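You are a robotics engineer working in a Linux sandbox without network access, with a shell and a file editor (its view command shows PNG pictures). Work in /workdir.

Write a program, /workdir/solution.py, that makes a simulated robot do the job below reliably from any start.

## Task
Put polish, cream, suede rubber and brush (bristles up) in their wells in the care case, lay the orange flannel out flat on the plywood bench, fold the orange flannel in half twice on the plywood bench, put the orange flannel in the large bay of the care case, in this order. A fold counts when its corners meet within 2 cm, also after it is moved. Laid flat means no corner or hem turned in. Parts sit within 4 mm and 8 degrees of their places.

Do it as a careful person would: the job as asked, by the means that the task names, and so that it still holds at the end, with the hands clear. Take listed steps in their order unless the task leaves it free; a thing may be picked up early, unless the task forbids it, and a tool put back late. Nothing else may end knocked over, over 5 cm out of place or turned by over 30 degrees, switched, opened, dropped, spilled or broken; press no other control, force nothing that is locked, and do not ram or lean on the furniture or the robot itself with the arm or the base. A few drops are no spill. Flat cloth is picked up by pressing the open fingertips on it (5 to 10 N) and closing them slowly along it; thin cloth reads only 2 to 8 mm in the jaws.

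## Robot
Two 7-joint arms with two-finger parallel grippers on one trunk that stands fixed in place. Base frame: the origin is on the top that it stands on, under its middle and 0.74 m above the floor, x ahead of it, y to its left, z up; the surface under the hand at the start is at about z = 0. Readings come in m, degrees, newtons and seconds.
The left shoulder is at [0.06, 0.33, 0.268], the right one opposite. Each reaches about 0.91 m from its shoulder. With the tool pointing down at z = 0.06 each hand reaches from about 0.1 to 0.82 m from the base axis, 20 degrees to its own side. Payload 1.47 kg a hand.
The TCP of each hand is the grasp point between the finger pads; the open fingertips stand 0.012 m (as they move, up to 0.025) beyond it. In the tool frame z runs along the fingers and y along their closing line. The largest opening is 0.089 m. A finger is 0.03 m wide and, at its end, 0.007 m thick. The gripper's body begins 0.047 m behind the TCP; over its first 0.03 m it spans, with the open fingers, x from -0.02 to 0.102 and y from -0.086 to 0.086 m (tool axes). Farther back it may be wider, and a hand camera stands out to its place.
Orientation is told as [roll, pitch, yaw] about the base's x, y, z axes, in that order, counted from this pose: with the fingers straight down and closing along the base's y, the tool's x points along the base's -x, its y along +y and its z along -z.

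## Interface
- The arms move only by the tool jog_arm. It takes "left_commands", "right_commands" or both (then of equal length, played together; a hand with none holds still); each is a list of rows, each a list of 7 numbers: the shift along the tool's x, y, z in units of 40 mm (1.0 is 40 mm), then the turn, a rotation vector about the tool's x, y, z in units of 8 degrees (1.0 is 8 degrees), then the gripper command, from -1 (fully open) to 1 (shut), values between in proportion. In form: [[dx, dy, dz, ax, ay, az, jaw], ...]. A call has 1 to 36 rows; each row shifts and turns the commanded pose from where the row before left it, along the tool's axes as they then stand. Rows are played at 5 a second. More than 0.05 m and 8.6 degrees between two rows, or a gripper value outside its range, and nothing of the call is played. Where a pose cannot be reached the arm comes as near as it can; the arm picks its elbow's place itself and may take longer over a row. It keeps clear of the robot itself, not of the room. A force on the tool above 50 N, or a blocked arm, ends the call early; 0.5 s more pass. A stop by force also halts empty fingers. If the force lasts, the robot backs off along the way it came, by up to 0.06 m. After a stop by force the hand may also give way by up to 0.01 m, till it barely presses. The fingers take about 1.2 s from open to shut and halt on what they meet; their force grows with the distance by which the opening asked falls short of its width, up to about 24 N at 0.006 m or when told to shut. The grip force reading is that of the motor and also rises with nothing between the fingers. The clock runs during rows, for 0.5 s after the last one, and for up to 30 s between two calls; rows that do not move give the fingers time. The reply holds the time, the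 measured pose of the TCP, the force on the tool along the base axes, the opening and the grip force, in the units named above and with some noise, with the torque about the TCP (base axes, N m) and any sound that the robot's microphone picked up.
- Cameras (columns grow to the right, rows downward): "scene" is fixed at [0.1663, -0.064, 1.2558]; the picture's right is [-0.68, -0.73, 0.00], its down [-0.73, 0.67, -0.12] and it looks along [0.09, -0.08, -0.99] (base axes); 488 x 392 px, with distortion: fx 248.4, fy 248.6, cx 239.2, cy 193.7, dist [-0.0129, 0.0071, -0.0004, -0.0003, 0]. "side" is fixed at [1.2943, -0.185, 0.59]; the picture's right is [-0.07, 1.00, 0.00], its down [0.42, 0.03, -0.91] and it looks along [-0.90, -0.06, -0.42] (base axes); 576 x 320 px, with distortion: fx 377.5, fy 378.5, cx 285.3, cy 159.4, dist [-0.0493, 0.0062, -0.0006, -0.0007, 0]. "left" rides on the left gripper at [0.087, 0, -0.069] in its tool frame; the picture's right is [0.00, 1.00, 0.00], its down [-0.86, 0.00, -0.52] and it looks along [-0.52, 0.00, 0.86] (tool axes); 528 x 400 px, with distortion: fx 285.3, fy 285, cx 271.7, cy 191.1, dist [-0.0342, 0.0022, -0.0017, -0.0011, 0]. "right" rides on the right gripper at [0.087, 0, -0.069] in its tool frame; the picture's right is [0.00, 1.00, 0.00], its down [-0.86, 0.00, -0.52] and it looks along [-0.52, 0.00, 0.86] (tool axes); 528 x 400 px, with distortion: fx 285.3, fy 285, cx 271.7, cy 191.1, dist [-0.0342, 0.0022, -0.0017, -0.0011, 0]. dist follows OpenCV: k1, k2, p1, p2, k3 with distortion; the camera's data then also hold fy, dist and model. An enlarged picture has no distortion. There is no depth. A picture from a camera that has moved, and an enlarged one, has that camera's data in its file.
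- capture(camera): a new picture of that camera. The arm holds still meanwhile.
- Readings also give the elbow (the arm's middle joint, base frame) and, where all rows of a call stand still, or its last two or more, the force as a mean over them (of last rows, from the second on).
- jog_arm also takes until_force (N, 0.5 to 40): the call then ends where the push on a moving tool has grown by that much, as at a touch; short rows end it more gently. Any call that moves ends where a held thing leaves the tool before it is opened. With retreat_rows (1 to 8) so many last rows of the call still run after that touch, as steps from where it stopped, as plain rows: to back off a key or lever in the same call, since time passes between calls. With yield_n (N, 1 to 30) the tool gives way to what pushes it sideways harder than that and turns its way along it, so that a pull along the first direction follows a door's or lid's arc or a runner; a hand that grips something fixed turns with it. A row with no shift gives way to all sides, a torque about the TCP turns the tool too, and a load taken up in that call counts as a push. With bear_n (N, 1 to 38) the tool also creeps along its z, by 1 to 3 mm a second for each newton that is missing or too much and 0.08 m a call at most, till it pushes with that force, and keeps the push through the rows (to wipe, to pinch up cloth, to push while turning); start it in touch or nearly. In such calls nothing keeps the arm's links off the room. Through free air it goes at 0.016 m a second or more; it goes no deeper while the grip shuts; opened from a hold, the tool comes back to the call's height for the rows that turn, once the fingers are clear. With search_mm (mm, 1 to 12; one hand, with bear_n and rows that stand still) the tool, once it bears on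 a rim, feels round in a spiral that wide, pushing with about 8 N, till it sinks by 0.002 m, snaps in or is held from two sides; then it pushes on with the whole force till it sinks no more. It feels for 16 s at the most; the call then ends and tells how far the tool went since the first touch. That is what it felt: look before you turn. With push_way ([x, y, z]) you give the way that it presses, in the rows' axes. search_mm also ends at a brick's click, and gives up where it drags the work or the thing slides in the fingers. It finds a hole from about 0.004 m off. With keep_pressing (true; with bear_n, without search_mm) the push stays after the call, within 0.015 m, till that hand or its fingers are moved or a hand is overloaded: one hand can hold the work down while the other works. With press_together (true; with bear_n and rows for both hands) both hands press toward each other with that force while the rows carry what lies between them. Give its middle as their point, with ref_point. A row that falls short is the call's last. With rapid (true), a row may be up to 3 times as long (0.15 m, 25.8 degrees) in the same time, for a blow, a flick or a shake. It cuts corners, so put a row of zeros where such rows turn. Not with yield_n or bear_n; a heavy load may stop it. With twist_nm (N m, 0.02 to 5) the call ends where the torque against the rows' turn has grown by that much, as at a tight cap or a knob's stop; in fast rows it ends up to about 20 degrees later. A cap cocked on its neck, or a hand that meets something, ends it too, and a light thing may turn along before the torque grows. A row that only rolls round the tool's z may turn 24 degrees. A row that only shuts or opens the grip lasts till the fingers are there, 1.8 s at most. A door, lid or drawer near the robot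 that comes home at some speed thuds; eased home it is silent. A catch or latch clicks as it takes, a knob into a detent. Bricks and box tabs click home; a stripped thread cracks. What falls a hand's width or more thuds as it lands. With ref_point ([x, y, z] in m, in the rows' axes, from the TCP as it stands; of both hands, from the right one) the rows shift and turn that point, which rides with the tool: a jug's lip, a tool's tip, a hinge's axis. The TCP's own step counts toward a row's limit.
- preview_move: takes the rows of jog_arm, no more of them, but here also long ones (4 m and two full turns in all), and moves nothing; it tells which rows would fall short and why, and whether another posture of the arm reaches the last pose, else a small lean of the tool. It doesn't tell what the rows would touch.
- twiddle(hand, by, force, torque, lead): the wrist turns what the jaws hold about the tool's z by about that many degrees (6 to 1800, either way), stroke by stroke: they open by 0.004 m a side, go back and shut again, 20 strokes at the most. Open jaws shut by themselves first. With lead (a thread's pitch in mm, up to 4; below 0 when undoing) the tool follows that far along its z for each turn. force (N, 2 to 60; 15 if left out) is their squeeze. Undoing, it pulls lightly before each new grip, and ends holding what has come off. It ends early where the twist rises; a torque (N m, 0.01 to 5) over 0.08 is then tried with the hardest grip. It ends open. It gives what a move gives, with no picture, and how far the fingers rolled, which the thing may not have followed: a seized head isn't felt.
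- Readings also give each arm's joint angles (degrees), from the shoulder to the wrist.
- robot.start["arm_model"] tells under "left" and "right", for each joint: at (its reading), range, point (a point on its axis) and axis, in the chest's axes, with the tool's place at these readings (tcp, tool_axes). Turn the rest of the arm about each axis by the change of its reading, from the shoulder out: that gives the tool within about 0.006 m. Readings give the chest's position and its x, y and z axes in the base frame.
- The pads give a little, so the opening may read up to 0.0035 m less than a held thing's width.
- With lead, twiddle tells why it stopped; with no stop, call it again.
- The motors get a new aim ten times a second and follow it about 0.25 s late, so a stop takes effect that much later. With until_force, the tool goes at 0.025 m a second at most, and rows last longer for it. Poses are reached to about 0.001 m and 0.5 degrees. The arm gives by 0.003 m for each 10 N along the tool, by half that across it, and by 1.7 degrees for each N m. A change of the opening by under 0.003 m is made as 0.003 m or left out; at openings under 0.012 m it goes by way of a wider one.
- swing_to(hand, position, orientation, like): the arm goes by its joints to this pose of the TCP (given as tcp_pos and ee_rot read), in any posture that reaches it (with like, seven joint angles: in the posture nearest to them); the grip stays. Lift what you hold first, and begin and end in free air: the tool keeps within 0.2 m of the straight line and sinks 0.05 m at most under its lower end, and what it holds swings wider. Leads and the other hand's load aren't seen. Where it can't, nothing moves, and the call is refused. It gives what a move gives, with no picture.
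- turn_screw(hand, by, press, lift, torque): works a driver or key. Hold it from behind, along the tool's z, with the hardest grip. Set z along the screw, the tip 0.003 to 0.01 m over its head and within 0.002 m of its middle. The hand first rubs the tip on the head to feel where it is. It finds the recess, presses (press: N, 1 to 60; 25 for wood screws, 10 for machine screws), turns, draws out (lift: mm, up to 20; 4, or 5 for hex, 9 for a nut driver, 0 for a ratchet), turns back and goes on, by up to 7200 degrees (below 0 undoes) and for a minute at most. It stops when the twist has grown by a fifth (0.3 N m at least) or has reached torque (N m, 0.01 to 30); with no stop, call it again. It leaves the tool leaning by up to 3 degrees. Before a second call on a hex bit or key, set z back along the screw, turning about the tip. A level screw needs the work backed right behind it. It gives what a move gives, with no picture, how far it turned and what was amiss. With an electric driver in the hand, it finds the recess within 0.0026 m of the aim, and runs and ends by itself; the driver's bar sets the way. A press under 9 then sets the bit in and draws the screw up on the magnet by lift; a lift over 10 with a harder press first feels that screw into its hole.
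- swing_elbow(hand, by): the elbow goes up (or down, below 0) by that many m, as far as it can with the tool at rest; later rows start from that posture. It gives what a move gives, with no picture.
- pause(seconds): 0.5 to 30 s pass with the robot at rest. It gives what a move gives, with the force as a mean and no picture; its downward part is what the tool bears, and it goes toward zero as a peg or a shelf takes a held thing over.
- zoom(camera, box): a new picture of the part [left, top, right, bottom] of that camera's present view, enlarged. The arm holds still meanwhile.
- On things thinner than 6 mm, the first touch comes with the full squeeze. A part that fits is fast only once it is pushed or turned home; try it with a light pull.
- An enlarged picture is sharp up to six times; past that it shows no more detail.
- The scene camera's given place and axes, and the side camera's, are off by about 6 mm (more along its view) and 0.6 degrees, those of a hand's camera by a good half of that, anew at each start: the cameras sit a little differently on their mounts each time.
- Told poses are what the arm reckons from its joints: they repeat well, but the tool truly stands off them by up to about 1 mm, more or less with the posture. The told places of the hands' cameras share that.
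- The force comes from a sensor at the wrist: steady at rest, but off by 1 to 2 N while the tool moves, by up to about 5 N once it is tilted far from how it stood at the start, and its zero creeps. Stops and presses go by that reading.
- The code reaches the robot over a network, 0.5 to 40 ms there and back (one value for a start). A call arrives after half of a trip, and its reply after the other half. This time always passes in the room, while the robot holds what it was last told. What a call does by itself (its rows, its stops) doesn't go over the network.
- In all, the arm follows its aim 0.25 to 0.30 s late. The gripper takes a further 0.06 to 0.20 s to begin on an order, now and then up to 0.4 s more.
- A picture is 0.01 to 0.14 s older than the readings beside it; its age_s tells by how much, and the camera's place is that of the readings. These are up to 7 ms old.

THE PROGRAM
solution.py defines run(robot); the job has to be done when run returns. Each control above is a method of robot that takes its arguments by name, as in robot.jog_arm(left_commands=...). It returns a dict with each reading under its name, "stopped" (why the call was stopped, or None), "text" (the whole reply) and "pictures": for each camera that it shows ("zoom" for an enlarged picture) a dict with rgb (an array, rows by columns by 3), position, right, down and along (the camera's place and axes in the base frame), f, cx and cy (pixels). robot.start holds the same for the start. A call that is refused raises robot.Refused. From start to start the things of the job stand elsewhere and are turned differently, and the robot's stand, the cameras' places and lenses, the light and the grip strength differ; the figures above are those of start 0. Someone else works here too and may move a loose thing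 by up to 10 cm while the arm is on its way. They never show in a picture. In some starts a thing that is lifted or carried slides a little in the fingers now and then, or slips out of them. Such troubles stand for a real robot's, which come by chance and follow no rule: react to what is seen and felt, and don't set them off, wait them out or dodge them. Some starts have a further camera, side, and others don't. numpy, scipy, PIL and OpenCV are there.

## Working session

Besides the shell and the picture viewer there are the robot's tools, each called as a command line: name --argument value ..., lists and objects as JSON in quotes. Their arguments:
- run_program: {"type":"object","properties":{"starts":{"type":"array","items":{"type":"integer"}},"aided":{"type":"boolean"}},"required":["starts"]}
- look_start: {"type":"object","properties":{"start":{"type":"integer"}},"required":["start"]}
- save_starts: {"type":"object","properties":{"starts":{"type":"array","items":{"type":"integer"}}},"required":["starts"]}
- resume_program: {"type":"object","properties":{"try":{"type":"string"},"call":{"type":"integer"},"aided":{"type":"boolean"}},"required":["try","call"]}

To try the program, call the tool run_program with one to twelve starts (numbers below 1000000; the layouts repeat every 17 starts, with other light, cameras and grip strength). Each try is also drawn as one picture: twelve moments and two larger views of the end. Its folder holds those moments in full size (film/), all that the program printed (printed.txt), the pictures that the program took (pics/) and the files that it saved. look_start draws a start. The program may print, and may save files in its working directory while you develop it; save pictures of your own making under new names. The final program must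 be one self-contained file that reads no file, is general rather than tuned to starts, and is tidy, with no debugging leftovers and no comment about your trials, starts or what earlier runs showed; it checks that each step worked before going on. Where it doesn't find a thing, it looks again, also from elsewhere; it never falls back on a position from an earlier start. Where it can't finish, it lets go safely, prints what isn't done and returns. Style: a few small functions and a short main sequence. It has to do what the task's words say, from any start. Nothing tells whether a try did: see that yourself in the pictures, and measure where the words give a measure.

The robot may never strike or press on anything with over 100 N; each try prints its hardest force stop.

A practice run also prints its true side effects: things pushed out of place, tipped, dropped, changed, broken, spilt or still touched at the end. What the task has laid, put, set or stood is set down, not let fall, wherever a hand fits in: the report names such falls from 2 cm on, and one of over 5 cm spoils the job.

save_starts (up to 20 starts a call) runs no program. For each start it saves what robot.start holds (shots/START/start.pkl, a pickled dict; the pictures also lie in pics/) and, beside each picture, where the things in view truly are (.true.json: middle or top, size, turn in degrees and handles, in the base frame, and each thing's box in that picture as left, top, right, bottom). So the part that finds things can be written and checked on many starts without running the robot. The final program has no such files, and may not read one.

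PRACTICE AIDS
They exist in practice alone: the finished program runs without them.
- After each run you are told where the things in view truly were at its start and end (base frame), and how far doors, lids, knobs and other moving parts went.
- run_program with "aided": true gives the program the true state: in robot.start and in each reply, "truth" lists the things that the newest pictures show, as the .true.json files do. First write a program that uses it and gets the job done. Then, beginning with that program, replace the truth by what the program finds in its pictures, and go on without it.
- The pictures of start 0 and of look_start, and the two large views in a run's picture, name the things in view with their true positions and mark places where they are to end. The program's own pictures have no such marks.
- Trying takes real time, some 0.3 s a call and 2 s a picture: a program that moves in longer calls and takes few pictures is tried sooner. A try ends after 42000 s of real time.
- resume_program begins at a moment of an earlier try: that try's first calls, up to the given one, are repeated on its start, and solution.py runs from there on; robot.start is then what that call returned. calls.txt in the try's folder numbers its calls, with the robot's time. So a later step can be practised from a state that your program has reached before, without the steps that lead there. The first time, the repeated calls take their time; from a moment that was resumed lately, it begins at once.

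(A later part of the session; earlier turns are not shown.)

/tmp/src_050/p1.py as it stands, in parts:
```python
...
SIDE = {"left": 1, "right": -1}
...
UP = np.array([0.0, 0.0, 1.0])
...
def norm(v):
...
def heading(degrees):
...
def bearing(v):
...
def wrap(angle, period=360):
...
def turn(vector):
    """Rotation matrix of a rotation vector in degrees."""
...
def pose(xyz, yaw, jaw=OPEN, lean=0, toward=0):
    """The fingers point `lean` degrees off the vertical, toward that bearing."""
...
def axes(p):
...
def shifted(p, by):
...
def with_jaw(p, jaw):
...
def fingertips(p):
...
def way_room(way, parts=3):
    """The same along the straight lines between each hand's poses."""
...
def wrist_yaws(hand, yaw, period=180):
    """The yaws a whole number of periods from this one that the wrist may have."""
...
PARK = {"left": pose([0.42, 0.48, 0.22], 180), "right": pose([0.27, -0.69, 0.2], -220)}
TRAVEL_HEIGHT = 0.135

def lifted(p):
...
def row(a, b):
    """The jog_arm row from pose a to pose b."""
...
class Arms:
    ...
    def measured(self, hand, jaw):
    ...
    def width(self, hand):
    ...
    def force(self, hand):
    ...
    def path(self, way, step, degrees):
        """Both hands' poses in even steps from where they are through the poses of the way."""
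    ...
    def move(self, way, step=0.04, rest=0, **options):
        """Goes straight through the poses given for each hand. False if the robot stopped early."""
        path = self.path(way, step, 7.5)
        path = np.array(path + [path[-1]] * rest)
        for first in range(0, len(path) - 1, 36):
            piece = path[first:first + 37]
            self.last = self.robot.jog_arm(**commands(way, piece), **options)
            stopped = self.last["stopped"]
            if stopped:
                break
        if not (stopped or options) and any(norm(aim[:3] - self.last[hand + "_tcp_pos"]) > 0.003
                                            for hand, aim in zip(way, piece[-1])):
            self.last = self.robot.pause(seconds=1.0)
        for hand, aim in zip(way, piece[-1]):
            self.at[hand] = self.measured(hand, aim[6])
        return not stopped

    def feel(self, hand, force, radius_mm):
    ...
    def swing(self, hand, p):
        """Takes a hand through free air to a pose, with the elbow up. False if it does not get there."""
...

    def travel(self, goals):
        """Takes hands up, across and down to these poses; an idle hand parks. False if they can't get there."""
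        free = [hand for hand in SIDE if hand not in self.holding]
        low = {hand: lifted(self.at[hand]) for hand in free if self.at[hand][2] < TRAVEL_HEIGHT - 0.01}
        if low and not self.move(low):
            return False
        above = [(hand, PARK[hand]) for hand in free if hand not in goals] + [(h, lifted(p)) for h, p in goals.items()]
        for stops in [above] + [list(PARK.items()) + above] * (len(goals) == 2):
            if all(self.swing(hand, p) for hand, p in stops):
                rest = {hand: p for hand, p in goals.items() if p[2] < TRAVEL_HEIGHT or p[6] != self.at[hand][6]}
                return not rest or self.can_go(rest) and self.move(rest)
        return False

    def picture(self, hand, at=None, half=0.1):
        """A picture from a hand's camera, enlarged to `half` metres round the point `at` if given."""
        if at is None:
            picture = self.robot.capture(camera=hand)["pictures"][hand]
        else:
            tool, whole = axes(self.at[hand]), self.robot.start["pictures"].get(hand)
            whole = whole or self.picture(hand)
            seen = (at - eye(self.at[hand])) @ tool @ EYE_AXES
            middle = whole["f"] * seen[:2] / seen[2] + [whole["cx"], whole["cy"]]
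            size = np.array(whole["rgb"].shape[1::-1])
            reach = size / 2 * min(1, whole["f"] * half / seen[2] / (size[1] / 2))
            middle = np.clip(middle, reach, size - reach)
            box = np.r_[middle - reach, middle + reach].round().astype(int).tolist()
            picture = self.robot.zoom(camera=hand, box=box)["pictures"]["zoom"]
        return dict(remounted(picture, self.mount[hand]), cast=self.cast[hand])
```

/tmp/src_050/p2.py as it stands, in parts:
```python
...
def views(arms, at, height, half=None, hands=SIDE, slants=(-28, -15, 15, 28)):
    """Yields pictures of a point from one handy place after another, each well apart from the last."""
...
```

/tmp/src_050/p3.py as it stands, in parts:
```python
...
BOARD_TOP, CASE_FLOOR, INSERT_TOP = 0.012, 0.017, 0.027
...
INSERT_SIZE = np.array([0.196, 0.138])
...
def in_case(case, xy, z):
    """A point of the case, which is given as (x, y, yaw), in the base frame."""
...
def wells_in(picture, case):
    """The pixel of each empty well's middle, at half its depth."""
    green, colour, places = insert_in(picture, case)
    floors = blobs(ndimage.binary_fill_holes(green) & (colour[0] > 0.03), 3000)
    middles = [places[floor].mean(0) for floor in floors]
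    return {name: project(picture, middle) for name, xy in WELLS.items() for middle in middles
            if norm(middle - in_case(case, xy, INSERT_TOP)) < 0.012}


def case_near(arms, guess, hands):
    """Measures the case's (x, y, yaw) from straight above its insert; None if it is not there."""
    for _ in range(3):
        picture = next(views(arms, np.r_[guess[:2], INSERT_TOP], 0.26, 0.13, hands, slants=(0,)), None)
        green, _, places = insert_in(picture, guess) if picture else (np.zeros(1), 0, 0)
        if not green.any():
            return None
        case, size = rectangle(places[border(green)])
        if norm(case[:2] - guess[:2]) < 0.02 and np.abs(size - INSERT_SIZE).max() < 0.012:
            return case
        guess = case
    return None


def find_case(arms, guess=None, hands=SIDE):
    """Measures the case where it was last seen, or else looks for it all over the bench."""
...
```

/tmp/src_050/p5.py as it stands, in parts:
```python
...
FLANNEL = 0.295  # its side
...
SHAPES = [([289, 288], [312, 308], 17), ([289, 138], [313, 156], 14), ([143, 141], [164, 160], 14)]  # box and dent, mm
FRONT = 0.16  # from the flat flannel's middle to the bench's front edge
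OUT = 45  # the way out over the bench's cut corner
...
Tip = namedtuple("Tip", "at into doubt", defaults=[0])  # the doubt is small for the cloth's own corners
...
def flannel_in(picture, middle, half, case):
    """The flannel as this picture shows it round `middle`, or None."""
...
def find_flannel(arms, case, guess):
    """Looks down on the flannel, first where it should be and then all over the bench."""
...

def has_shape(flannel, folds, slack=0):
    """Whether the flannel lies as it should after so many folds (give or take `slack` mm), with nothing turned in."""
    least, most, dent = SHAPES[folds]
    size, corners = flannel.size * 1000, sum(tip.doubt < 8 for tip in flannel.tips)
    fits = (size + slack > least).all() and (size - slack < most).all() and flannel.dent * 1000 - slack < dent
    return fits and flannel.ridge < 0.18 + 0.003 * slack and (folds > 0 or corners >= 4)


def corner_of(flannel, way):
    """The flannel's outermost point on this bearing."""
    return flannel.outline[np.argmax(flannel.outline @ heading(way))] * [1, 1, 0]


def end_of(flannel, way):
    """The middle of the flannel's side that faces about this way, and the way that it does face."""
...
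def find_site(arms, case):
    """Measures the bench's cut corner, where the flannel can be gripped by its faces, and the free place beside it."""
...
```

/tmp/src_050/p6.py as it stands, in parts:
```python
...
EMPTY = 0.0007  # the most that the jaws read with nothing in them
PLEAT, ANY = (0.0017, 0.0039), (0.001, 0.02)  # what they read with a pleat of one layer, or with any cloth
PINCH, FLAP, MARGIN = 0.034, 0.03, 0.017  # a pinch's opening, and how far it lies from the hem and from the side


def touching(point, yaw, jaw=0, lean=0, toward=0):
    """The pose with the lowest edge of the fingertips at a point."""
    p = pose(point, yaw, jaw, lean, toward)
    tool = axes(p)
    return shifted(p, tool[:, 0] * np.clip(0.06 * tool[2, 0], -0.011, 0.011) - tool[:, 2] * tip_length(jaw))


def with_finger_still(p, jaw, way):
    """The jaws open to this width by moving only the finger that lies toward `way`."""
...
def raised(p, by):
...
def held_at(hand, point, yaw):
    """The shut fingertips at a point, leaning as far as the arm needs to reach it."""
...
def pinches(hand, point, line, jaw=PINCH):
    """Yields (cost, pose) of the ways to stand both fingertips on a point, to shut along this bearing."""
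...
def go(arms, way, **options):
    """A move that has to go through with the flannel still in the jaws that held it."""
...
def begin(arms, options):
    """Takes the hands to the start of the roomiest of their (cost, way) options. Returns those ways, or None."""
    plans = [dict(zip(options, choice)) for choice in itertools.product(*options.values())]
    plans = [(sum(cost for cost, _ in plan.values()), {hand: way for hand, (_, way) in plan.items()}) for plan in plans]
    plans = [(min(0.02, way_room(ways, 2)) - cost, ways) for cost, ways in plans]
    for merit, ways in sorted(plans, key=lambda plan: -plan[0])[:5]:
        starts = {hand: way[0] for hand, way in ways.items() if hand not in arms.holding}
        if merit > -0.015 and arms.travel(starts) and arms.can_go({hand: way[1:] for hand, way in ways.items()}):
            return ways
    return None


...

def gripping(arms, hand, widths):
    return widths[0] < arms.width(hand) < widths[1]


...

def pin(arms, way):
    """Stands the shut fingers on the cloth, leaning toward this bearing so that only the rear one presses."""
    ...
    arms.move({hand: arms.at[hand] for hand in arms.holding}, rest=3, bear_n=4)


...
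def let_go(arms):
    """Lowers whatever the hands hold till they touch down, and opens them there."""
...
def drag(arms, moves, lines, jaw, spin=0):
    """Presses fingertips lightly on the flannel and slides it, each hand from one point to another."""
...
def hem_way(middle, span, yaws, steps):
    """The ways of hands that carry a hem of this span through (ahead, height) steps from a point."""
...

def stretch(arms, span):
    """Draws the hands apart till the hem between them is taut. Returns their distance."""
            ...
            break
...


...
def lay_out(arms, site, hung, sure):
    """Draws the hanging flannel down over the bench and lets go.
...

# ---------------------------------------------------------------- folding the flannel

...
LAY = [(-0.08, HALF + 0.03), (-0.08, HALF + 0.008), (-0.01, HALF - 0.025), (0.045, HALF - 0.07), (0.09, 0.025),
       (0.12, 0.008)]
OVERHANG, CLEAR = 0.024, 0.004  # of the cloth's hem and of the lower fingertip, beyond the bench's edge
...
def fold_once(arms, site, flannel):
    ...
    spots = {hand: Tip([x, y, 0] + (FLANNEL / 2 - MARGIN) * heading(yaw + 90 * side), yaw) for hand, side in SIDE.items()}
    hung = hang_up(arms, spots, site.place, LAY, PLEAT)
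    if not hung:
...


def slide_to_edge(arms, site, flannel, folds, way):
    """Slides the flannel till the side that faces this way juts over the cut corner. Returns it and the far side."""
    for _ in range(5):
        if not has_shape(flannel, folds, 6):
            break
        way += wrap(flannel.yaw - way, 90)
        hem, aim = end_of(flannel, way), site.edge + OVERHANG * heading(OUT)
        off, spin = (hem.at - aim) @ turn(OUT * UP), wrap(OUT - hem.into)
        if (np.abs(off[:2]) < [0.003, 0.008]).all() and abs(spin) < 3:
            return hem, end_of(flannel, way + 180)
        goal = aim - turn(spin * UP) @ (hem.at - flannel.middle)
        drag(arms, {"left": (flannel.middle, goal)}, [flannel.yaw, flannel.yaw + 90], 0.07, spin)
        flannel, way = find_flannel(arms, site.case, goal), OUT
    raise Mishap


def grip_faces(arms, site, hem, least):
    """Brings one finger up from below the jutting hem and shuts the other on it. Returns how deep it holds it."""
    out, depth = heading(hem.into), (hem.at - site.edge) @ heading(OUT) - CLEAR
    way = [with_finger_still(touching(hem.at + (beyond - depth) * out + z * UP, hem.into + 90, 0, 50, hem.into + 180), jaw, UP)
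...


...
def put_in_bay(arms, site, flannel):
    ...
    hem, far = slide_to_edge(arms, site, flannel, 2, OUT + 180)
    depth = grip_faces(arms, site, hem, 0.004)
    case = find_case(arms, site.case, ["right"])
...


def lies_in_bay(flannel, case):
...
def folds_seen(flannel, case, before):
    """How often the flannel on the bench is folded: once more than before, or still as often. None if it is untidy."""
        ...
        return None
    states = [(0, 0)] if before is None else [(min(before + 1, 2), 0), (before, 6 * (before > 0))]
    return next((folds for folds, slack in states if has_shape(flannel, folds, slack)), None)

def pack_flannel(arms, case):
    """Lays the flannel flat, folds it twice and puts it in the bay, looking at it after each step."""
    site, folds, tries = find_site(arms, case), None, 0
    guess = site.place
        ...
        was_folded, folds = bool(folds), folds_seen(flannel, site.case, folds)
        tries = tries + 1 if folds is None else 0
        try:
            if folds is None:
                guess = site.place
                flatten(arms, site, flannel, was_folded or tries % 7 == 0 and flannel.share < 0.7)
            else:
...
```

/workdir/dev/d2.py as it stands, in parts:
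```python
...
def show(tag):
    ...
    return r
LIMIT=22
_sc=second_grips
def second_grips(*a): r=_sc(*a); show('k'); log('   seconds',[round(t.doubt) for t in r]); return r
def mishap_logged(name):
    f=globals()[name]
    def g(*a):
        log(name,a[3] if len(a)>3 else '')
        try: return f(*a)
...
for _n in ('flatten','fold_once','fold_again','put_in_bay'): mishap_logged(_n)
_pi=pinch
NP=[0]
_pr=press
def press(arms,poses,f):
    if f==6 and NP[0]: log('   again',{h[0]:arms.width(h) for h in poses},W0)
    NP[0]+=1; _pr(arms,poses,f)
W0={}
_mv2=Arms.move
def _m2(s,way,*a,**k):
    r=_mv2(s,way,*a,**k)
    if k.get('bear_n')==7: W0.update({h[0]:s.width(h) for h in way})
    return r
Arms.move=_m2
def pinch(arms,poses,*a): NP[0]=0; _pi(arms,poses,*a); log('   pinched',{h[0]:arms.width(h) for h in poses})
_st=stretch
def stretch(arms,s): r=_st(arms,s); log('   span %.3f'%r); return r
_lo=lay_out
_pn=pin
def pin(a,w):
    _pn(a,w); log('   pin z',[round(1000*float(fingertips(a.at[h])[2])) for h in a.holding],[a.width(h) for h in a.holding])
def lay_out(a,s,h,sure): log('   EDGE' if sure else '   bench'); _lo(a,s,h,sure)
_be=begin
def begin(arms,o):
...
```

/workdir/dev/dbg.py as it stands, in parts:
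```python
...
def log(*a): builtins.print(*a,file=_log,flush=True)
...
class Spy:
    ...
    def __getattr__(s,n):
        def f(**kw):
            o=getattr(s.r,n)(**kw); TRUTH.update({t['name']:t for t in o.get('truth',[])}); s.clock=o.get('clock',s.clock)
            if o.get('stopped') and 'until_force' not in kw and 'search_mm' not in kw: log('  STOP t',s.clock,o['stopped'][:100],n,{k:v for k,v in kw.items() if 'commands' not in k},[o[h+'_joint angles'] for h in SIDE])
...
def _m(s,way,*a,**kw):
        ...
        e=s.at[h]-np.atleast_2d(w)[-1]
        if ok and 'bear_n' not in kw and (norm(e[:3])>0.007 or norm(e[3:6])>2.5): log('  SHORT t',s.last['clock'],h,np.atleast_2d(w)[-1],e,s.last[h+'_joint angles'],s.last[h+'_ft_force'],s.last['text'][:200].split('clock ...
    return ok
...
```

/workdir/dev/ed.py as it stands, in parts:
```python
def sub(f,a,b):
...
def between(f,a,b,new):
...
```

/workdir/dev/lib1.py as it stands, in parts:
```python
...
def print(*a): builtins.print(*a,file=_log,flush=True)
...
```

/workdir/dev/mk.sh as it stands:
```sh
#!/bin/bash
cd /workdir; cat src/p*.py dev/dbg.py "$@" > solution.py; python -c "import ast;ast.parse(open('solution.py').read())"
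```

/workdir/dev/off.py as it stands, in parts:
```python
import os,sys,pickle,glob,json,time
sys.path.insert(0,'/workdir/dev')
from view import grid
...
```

```bash
cd /workdir; cat > /tmp/e.py <<'E'
import sys; sys.path.insert(0,'/workdir/dev')
from ed import sub,between
# --- parts
sub('src/p3.py',"if norm(middle - in_case(case, xy, INSERT_TOP)) < 0.012}","if norm(middle - in_case(case, xy, INSERT_TOP)) < 0.025}")
sub('src/p3.py',"np.abs(size - INSERT_SIZE).max() < 0.012","np.abs(size - INSERT_SIZE).max() < 0.016")
# --- arms
sub('src/p1.py','''        """Goes straight through the poses given for each hand. False if the robot stopped early."""''','''        """Goes straight through the poses given for each hand. False if the robot stopped early or fell short."""''')
sub('src/p1.py','''        if not (stopped or options) and any(norm(aim[:3] - self.last[hand + "_tcp_pos"]) > 0.003
                                            for hand, aim in zip(way, piece[-1])):
            self.last = self.robot.pause(seconds=1.0)
        for hand, aim in zip(way, piece[-1]):
            self.at[hand] = self.measured(hand, aim[6])
        return not stopped
''','''        aims = dict(zip(way, piece[-1]))
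        if not (stopped or options) and self.shortfall(aims) > 0.003:
            self.last = self.robot.pause(seconds=1.0)
        for hand, aim in aims.items():
            self.at[hand] = self.measured(hand, aim[6])
        return not stopped and (bool(options) or self.shortfall(aims) < 0.025)

    def shortfall(self, aims):
        return max(norm(aim[:3] - self.last[hand + "_tcp_pos"]) for hand, aim in aims.items())
''')
between('src/p1.py','    def travel(self, goals):','    def picture(','''    def park(self, hand):
        return self.swing(hand, PARK[hand]) or self.swing(hand, AHEAD[hand]) and self.swing(hand, PARK[hand])

    def travel(self, goals):
        """Takes hands up, across and down to these poses; an idle hand parks. False if they can't get there."""
        free = [hand for hand in SIDE if hand not in self.holding]
        low = {hand: lifted(self.at[hand]) for hand in free if self.at[hand][2] < TRAVEL_HEIGHT - 0.01}
        if low and not self.move(low):
            return False
        for parked in [[hand for hand in free if hand not in goals]] + [free] * (len(goals) == 2):
            if all(map(self.park, parked)) and all(self.swing(hand, lifted(p)) for hand, p in goals.items()):
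                rest = {hand: p for hand, p in goals.items() if p[2] < TRAVEL_HEIGHT or p[6] != self.at[hand][6]}
                return not rest or self.can_go(rest) and self.move(rest)
        return False

''')
sub('src/p1.py','TRAVEL_HEIGHT = 0.135','AHEAD = {hand: pose([0.5, 0.33 * side, 0.28], 180 * side) for hand, side in SIDE.items()}\nTRAVEL_HEIGHT = 0.135')
# --- shapes
between('src/p5.py','def has_shape(','def corner_of(','''def has_shape(flannel, folds, jutting=False):
    """Whether the flannel lies as it should after so many folds, with nothing turned in. A jutting end may droop."""
    least, most, dent = SHAPES[folds]
    size, corners = flannel.size * 1000, sum(tip.doubt < 8 for tip in flannel.tips)
    fits = (size > np.subtract(least, 14 * jutting)).all() and (size < np.add(most, 4 * jutting)).all()
    smooth = flannel.dent * 1000 < dent + 8 * jutting and flannel.ridge < 0.18 + 0.07 * jutting
    return fits and smooth and (folds > 0 or corners >= 4)


''')
f='src/p6.py'
sub(f,'''PLEAT, ANY = (0.0017, 0.0039), (0.001, 0.02)  # what they read with a pleat of one layer, or with any cloth
''','''PLEAT = 0.0016  # the least that they read with a sound pleat
ONE_LAYER, HEAP = 0.002, 0.06  # the most that pressed fingertips stand above the bench on these
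''')
sub(f,'''        if merit > -0.015 and arms.travel(starts) and arms.can_go({hand: way[1:] for hand, way in ways.items()}):
''','''        roomy = merit > -0.015 and way_room(ways, 6) > -0.008
        if roomy and arms.travel(starts) and arms.can_go({hand: way[1:] for hand, way in ways.items()}):
''')
between(f,'def gripping(','def pin(arms','''def standing(p):
    """How high the lowest edge of the fingertips is."""
    return fingertips(p)[2] - 0.012 * abs(axes(p)[2, 0])


def pinch(arms, poses, thickest):
    """Presses the open fingertips on the cloth, shuts them slowly along it and lifts the pleat.

    False, with the cloth left lying, if they feel more of it under them than `thickest` or catch none.
    """
    press(arms, poses, 6)
    jaws = [PINCH, *np.linspace(PINCH, 0.009, 5), 0, 0, 0]
    if all(standing(arms.at[hand]) < thickest for hand in poses):
        arms.move({hand: [with_jaw(arms.at[hand], jaw) for jaw in jaws] for hand in poses}, bear_n=7)
        if all(arms.width(hand) > PLEAT for hand in poses):
            arms.holding |= set(poses)
            go(arms, {hand: raised(arms.at[hand], 0.035) for hand in poses}, step=0.01, rest=2)
            return True
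        arms.move({hand: [with_jaw(arms.at[hand], jaw) for jaw in jaws[::-1]] for hand in poses}, bear_n=5)
    arms.move({hand: raised(arms.at[hand], 0.05) for hand in poses}, step=0.015)
    return False


''')
between(f,'def stretch(','# ---------------------------------------------------------------- folding','''def stretch(arms, span, most):
    """Draws the hands apart till the cloth between them is taut, or up to this span. Returns their distance."""
    slack = arms.force("right")[1] - arms.force("left")[1]
    while span < most:
        go(arms, {hand: shifted(arms.at[hand], [0, 0.003 * SIDE[hand], 0]) for hand in SIDE}, rest=2)
        if arms.force("right")[1] - arms.force("left")[1] > slack + 2.5:
            break
        span += 0.006
    return span


def hang_up(arms, spots, middle, steps, most=HEM_SPAN):
    """Pinches two spots, turns them to face ahead and holds the flannel taut between them at the first step.

    Returns the span and the hands' yaws, or None if a step is out of reach or a spot is not of one layer.
    """
    options, span = {}, min(most + 0.01, norm(spots["left"].at - spots["right"].at) - 0.001)
    for hand, spot in spots.items():
        grips = [(0, arms.at[hand])] if hand in arms.holding else pinches(hand, spot.at, spot.into)
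        options[hand] = [(cost, [raised(p, 0.08 * (hand not in arms.holding)), p, raised(p, 0.05),
                                 *hem_way(middle, span, {hand: p[3] - wrap(spot.into)}, steps)[hand]])
                         for cost, p in grips]
    ways = begin(arms, options)
    if not ways or not pinch(arms, {hand: ways[hand][1] for hand in ways if hand not in arms.holding}, ONE_LAYER):
        return None
    yaws = {hand: way[-1][3] for hand, way in ways.items()}
    go(arms, hem_way(middle, span, yaws, steps[:1]), step=0.025, rest=3)
    return stretch(arms, span, most), yaws


# ---------------------------------------------------------------- laying the flannel flat

TRAIL = [(-0.30, 0.39), (-0.36, 0.375), (-0.30, 0.335), (-0.2, 0.24), (-0.09, 0.09), (-0.04, 0.03), (0, 0.012)]
SPREAD = [(-0.06, 0.325), (-0.11, 0.285), (-0.115, 0.25), (-0.06, 0.215), (0.01, 0.16), (0.09, 0.075)]
ON_BENCH, OVER_EDGE = [(0.115, 0.025), (0.11, 0.008)], [(FRONT + 0.005, 0.025), (FRONT + 0.022, 0.004)]


def share_a_hem(a, b):
    """Whether two tips lie as the two ends of one hem would."""
    apart = a.at - b.at
    turns = np.array([wrap(a.into - bearing(-apart)), wrap(b.into - bearing(apart))])
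    return 0.21 < norm(apart) < 0.305 and turns.prod() < 0 and (np.abs(np.abs(turns) - 45) < 30).all()


def beside(tip, side, along=MARGIN):
    """The place for a pinch by a corner, along its right (-1) or left (1) hem; it faces away from that hem."""
    inward = tip.into - 45 * side
    return Tip(tip.at + along * heading(inward + 90 * side) + FLAP * heading(inward), inward)


def hem_spots(left, right):
    """The places for two pinches by the hem that joins these corners, each with the way that is to face ahead."""
    ahead = -np.sign(wrap(bearing(left.at - right.at) - right.into))
    spots = {hand: beside(tip, ahead * SIDE[hand]) for hand, tip in zip(SIDE, (left, right))}
    return {hand: Tip(spot.at, spot.into + 90 + 90 * ahead) for hand, spot in spots.items()}


def spread(arms, spots, middle, ending, most=HEM_SPAN):
    """Lifts the flannel by two spots, draws it down over the bench and lets go. False if they can't be taken."""
    hung = hang_up(arms, spots, middle, SPREAD + ending, most)
    if not hung:
        return False
    go(arms, hem_way(middle, *hung, SPREAD[1:]), step=0.018)
    go(arms, hem_way(middle, *hung, ending), step=0.01)
    arms.holding.clear()
    ways = {}
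    for hand in SIDE:
        way = [with_finger_still(arms.at[hand], jaw, heading(0)) for jaw in (0.01, 0.02, 0.03, 0.04, 0.04)]
        ways[hand] = way + [shifted(way[-1], [0.012, 0, z]) for z in (0.02, 0.07)]
    arms.move(ways, step=0.015)
    return True


def spread_by_corners(arms, site, flannel):
    """Spreads the flannel by two corners of one hem, if such show.

    If it lay fairly open, that hem is let go just beyond the bench's edge, so that the pleats drop out of it,
    and the flannel is then slid back on to the bench.
    """
    corners = sorted((tip for tip in flannel.tips if tip.doubt < 10), key=lambda tip: -tip.at[1])
    pairs = [(a, b) for a, b in itertools.combinations(corners, 2) if share_a_hem(a, b) and a.at[1] - b.at[1] > 0.1]
    pairs = sorted(pairs, key=lambda pair: pair[0].doubt + pair[1].doubt)
    ending = OVER_EDGE if flannel.share > 0.62 else ON_BENCH
    if not any(spread(arms, hem_spots(*pair), site.place, ending) for pair in pairs):
        return False
    if ending is OVER_EDGE:
        flannel = find_flannel(arms, site.case, site.place + [0.05, 0, 0])
        hem = [np.percentile(flannel.outline[:, 0], 8), flannel.middle[1], 0]
        ends = np.array([hem, site.place - [FLANNEL / 2, 0, 0]])
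        drag(arms, {hand: ends + [0.085, 0.095 * side, 0] for hand, side in SIDE.items()}, [0, 90], 0.01)
    return True


def trail_way(end, yaw):
    return [held_at("left", end + [0, y, z], yaw) for y, z in TRAIL]


def first_grip(arms, flannel, end):
    """The left hand takes a corner that lies alone, or else the heap. Returns its yaw with the rest to its right."""
    tips = sorted(flannel.tips[:5], key=lambda tip: tip.doubt + 20 * tip.at[1])
    heap = flannel.middle - (flannel.size[0] - flannel.size[1] / 2) / 3 * heading(flannel.yaw % 180)
    choices = [([beside(tip, side) for side in (1, -1)], tip.into, ONE_LAYER) for tip in tips if tip.doubt < 25]
    choices += [([Tip(at, flannel.yaw), Tip(at, flannel.yaw + 90)], flannel.yaw % 180, HEAP) for at in (heap, flannel.middle)]
    for spots, into, thickest in choices:
        ways = begin(arms, {"left": [
            (cost + 0.00002 * abs(yaw - 180), [raised(p, 0.08), p, raised(p, 0.05), *trail_way(end, yaw)])
            for spot in spots for cost, p in pinches("left", spot.at, spot.into)
            for yaw in wrist_yaws("left", p[3] + 270 - into, 360)]})
        if ways and pinch(arms, {"left": ways["left"][1]}, thickest):
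            return ways["left"][-1][3]
    raise Mishap


def trail(arms, end, yaw):
    """Lets the flannel hang from the left hand and draws it out on the bench toward `end`. False if out of reach."""
    for way in (trail_way(end, yaw) for yaw in wrist_yaws("left", yaw, 360)):
        if way_room({"left": way}, 2) > -0.008 and arms.travel({}):
            go(arms, {"left": [raised(arms.at["left"], 0.03), way[0]]}, step=0.025, rest=3)
            go(arms, {"left": way[1:]}, step=0.02)
            return True
    return False


def second_grips(arms, site, end, spin):
    """Pairs of spots for the trailing flannel: with a neighbour of the held corner, or with the far corner's hem."""
    picture = next(views(arms, end - [0, 0.18, 0], 0.4, 0.21, slants=(0, -15, 15, -28, 28)), None)
    flannel = picture and flannel_in(picture, end + [0, -0.18, 0.002], 0.25, site.case)
    tips = [tip for tip in flannel.tips if tip.doubt < 12] if flannel else []
    held, pairs = Tip(end - 0.033 * heading(270 + spin), 270 + spin), []
    for tip in sorted(tips, key=lambda tip: (norm(tip.at - end) > 0.28, tip.doubt)):
        far, askew = norm(tip.at - end) > 0.28, abs(wrap(tip.into - bearing(end - tip.at)))
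        if far and askew < 45:
            spot = beside(tip, -1, 0.075).at
            ahead = bearing(end - spot) - 90
            pairs.append({"left": Tip(end, ahead + spin), "right": Tip(spot, ahead)})
        elif not far and askew < 100:
            spots = hem_spots(held, tip)
            pairs.append({"left": spots["left"]._replace(at=end), "right": spots["right"]})
    return [spots for spots in pairs if norm(spots["right"].at - end) > 0.17]


def flatten(arms, site, flannel):
    """One try at laying the flannel flat: by two corners in view, or by one and what then shows of another."""
    if spread_by_corners(arms, site, flannel):
        return
    end, middle = np.array([0.38, site.place[1] + 0.19, 0]), site.place + [-0.02, 0.045, 0]
    yaw = first_grip(arms, flannel, end)
    for spin in (0, 90, 0, -90, 180, 0, 45, -45):
        if trail(arms, end, yaw + spin) and any(spread(arms, spots, middle, ON_BENCH, 0.32)
                                                for spots in second_grips(arms, site, end, spin)):
            return
    let_go(arms)


''')
sub(f,"def touching(","HEM_SPAN = FLANNEL - 2 * MARGIN - 0.005\n\n\ndef touching(")
sub(f,"from the side\n\n\nHEM_SPAN","from the side\nHEM_SPAN")
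sub(f,"hung = hang_up(arms, spots, site.place, LAY, PLEAT)","hung = hang_up(arms, spots, site.place, LAY)")
between(f,'def slide_to_edge(','def grip_faces(','''def slide_to_edge(arms, site, flannel, folds, way):
    """Slides the flannel till the side that faces this way juts over the cut corner. Returns it and the far side."""
    for _ in range(5):
        if not has_shape(flannel, folds, True):
            break
        way += wrap(flannel.yaw - way, 90)
        hem, far = end_of(flannel, way), end_of(flannel, way + 180)
        droop = max(0, FLANNEL / folds + 0.003 - norm(hem.at - far.at))
        hem, aim = hem._replace(at=hem.at + droop * heading(way)), site.edge + OVERHANG * heading(OUT)
        off, spin = (hem.at - aim) @ turn(OUT * UP), wrap(OUT - hem.into)
        if (np.abs(off[:2]) < [0.0035, 0.008]).all() and abs(spin) < 3.5:
            return hem, far
        goal = aim - turn(spin * UP) @ (hem.at - flannel.middle)
        drag(arms, {"left": (flannel.middle, goal)}, [flannel.yaw, flannel.yaw + 90], 0.07, spin)
        flannel, way = find_flannel(arms, site.case, goal), OUT
    raise Mishap


''')
sub(f,"depth = grip_faces(arms, site, hem, 0.004)","depth = grip_faces(arms, site, hem, 0.0036)")
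sub(f,'''    states = [(0, 0)] if before is None else [(min(before + 1, 2), 0), (before, 6 * (before > 0))]
    return next((folds for folds, slack in states if has_shape(flannel, folds, slack)), None)''','''    states = [(0, False)] if before is None else [(min(before + 1, 2), False), (before, before > 0)]
    return next((folds for folds, jutting in states if has_shape(flannel, folds, jutting)), None)''')
between(f,'    site, folds, tries = find_site','        try:\n            if folds is None','''    site, folds = find_site(arms, case), None
    guess = site.place
    for _ in range(36):
        if folds == 2:
            site = site._replace(case=find_case(arms, site.case))
        flannel = find_flannel(arms, site.case, guess)
        if folds == 2 and lies_in_bay(flannel, site.case) and has_shape(flannel, 2, True):
            return
        folds = folds_seen(flannel, site.case, folds)
''')
sub(f,"flatten(arms, site, flannel, was_folded or tries % 7 == 0 and flannel.share < 0.7)","flatten(arms, site, flannel)")
# --- dev
d='dev/d2.py'
between(d,'_sc=second_grips','def mishap_logged','''_sc=second_grips
def second_grips(*a):
    r=_sc(*a); show('k'); log('   spin',a[3],[round(1000*norm(s['right'].at-a[2])) for s in r]); return r
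''')
between(d,'_pi=pinch','_pn=pin','''_pi=pinch
_pr=press
Z={}
def press(arms,poses,f):
    _pr(arms,poses,f); Z.clear(); Z.update({h[0]+('%d'%round(float(norm(arms.at[h][4:6]))/12) if norm(arms.at[h][4:6])>6 else ''):round(1000*float(standing(arms.at[h])),1) for h in poses})
def pinch(arms,poses,*a):
    r=None
    try: r=_pi(arms,poses,*a); return r
    finally: log('   pinch' if r else '   NOPINCH',' '.join('%s=%s'%z for z in Z.items()),[round(1000*arms.width(h),1) for h in poses if arms.width(h)<0.03])
_st=stretch
def stretch(arms,s,m):
    r=_st(arms,s,m)
    if abs(r-0.26)>0.008: log('   sp %.0f>%.0f'%(1000*s,1000*r))
    return r
_sp=spread
def spread(arms,spots,middle,ending,*a):
    r=_sp(arms,spots,middle,ending,*a)
    if r and ending is OVER_EDGE: log('   EDGE')
    return r
''')
sub(d,"def lay_out(a,s,h,sure): log('   EDGE' if sure else '   bench'); _lo(a,s,h,sure)\n","")
sub(d,"    _pn(a,w); log('   pin z',[round(1000*float(fingertips(a.at[h])[2])) for h in a.holding],[a.width(h) for h in a.holding])","    _pn(a,w)")
sub(d,"LIMIT=22","LIMIT=26")
sub(d,"log(name,a[3] if len(a)>3 else '')","log(name) if name!='flatten' else 0")
sub('dev/dbg.py',"            o=getattr(s.r,n)(**kw);","            try: o=getattr(s.r,n)(**kw)\n            except s.Refused as e: log('  REFUSED t',s.clock,n,kw.get('hand'),np.round(kw.get('position',0),2),str(e)[:160]); raise\n            pass;")
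sub('dev/dbg.py',"if ok and 'bear_n' not in kw and (","if not s.last['stopped'] and 'bear_n' not in kw and (")
E
python /tmp/e.py && cat > dev/cq.sh <<'E'
#!/bin/bash
# cq.sh RUN [extra grep -v]: compact cloth log
cd /workdir; dev/cl.sh $1 "REFUSED|POSTURE|^site|no travel|${2:-^zzz}" | sed 's/stopped in row.*left the tool.*/left the tool/; s/:[0-9]*>/>/g; s/ open / /; s/ dent / d/; s/ f t/ t/; s/ g \[.*//; s/ k t[0-9]* .*\] \(0\.[0-9]*\).*/k/; s/^\(  SHORT t [0-9.]* [a-z]*\).*/\1/; s/ \[\] / /' | tr '\n' ' ' | sed 's/#\([0-9]*\) t/\n#\1 t/g; s/==/\n==/g; s/  */ /g'; echo
E
dev/mk.sh dev/d2.py; python - <<'E'
exec(open('/workdir/dev/off.py').read())
# geometry checks
L,R=Tip(np.array([.25,.33,0]),-45),Tip(np.array([.25,.035,0]),45)
print('near',hem_spots(L,R)); L,R=Tip(np.array([.55,.33,0]),225),Tip(np.array([.55,.035,0]),135); print('far',hem_spots(L,R))
print(beside(Tip(np.array([.38,0,0]),90),-1,0.075))
# planning for the far corner on stored trails
class A:
    holding={'left'}; at={}
    def travel(s,g): return True
    def can_go(s,w): return True
for place in ([0.387,0.195,0],[0.437,0.195,0],[0.387,0.145,0],[0.437,0.145,0]):
  place=np.array(place); end=np.array([0.38,place[1]+0.19,0]); mid=place+[-0.02,0.045,0]; out=[]
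  for yaw in (45,135,225,315):
    a=A(); a.at['left']=trail_way(end,yaw)[-1]
    spot=beside(Tip(end+[0,-0.35,0],90),-1,0.075).at; ah=bearing(end-spot)-90
    got=[]
    def pinch(arms,poses,t): got.append(poses); return False
    t=time.time(); hang_up(a,{'left':Tip(end,ah),'right':Tip(spot,ah)},mid,SPREAD+ON_BENCH,0.32); out.append((yaw,bool(got),round(way_room({'left':trail_way(end,yaw)},2),3)))
  print(place,out,round(time.time()-t,1))
E
```

```text
near {'left': Tip(at=array([0.28 , 0.313, 0.   ]), into=np.float64(0.0), doubt=0), 'right': Tip(at=array([0.28 , 0.052, 0.   ]), into=np.float64(0.0), doubt=0)}
far {'left': Tip(at=array([0.52 , 0.313, 0.   ]), into=np.float64(360.0), doubt=0), 'right': Tip(at=array([0.52 , 0.052, 0.   ]), into=np.float64(360.0), doubt=0)}
Tip(at=array([0.412, 0.074, 0.   ]), into=135, doubt=0)
[0.387 0.195 0.   ] [(45, True, np.float64(0.025)), (135, True, np.float64(0.025)), (225, True, np.float64(0.025)), (315, True, np.float64(-0.021))] 0.2
[0.437 0.195 0.   ] [(45, True, np.float64(0.025)), (135, True, np.float64(0.025)), (225, True, np.float64(0.025)), (315, True, np.float64(-0.021))] 0.2
[0.387 0.145 0.   ] [(45, True, np.float64(0.025)), (135, True, np.float64(0.025)), (225, True, np.float64(0.025)), (315, True, np.float64(-0.03))] 0.2
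[0.437 0.145 0.   ] [(45, True, np.float64(0.025)), (135, True, np.float64(0.025)), (225, True, np.float64(0.025)), (315, True, np.float64(-0.03))] 0.2
```

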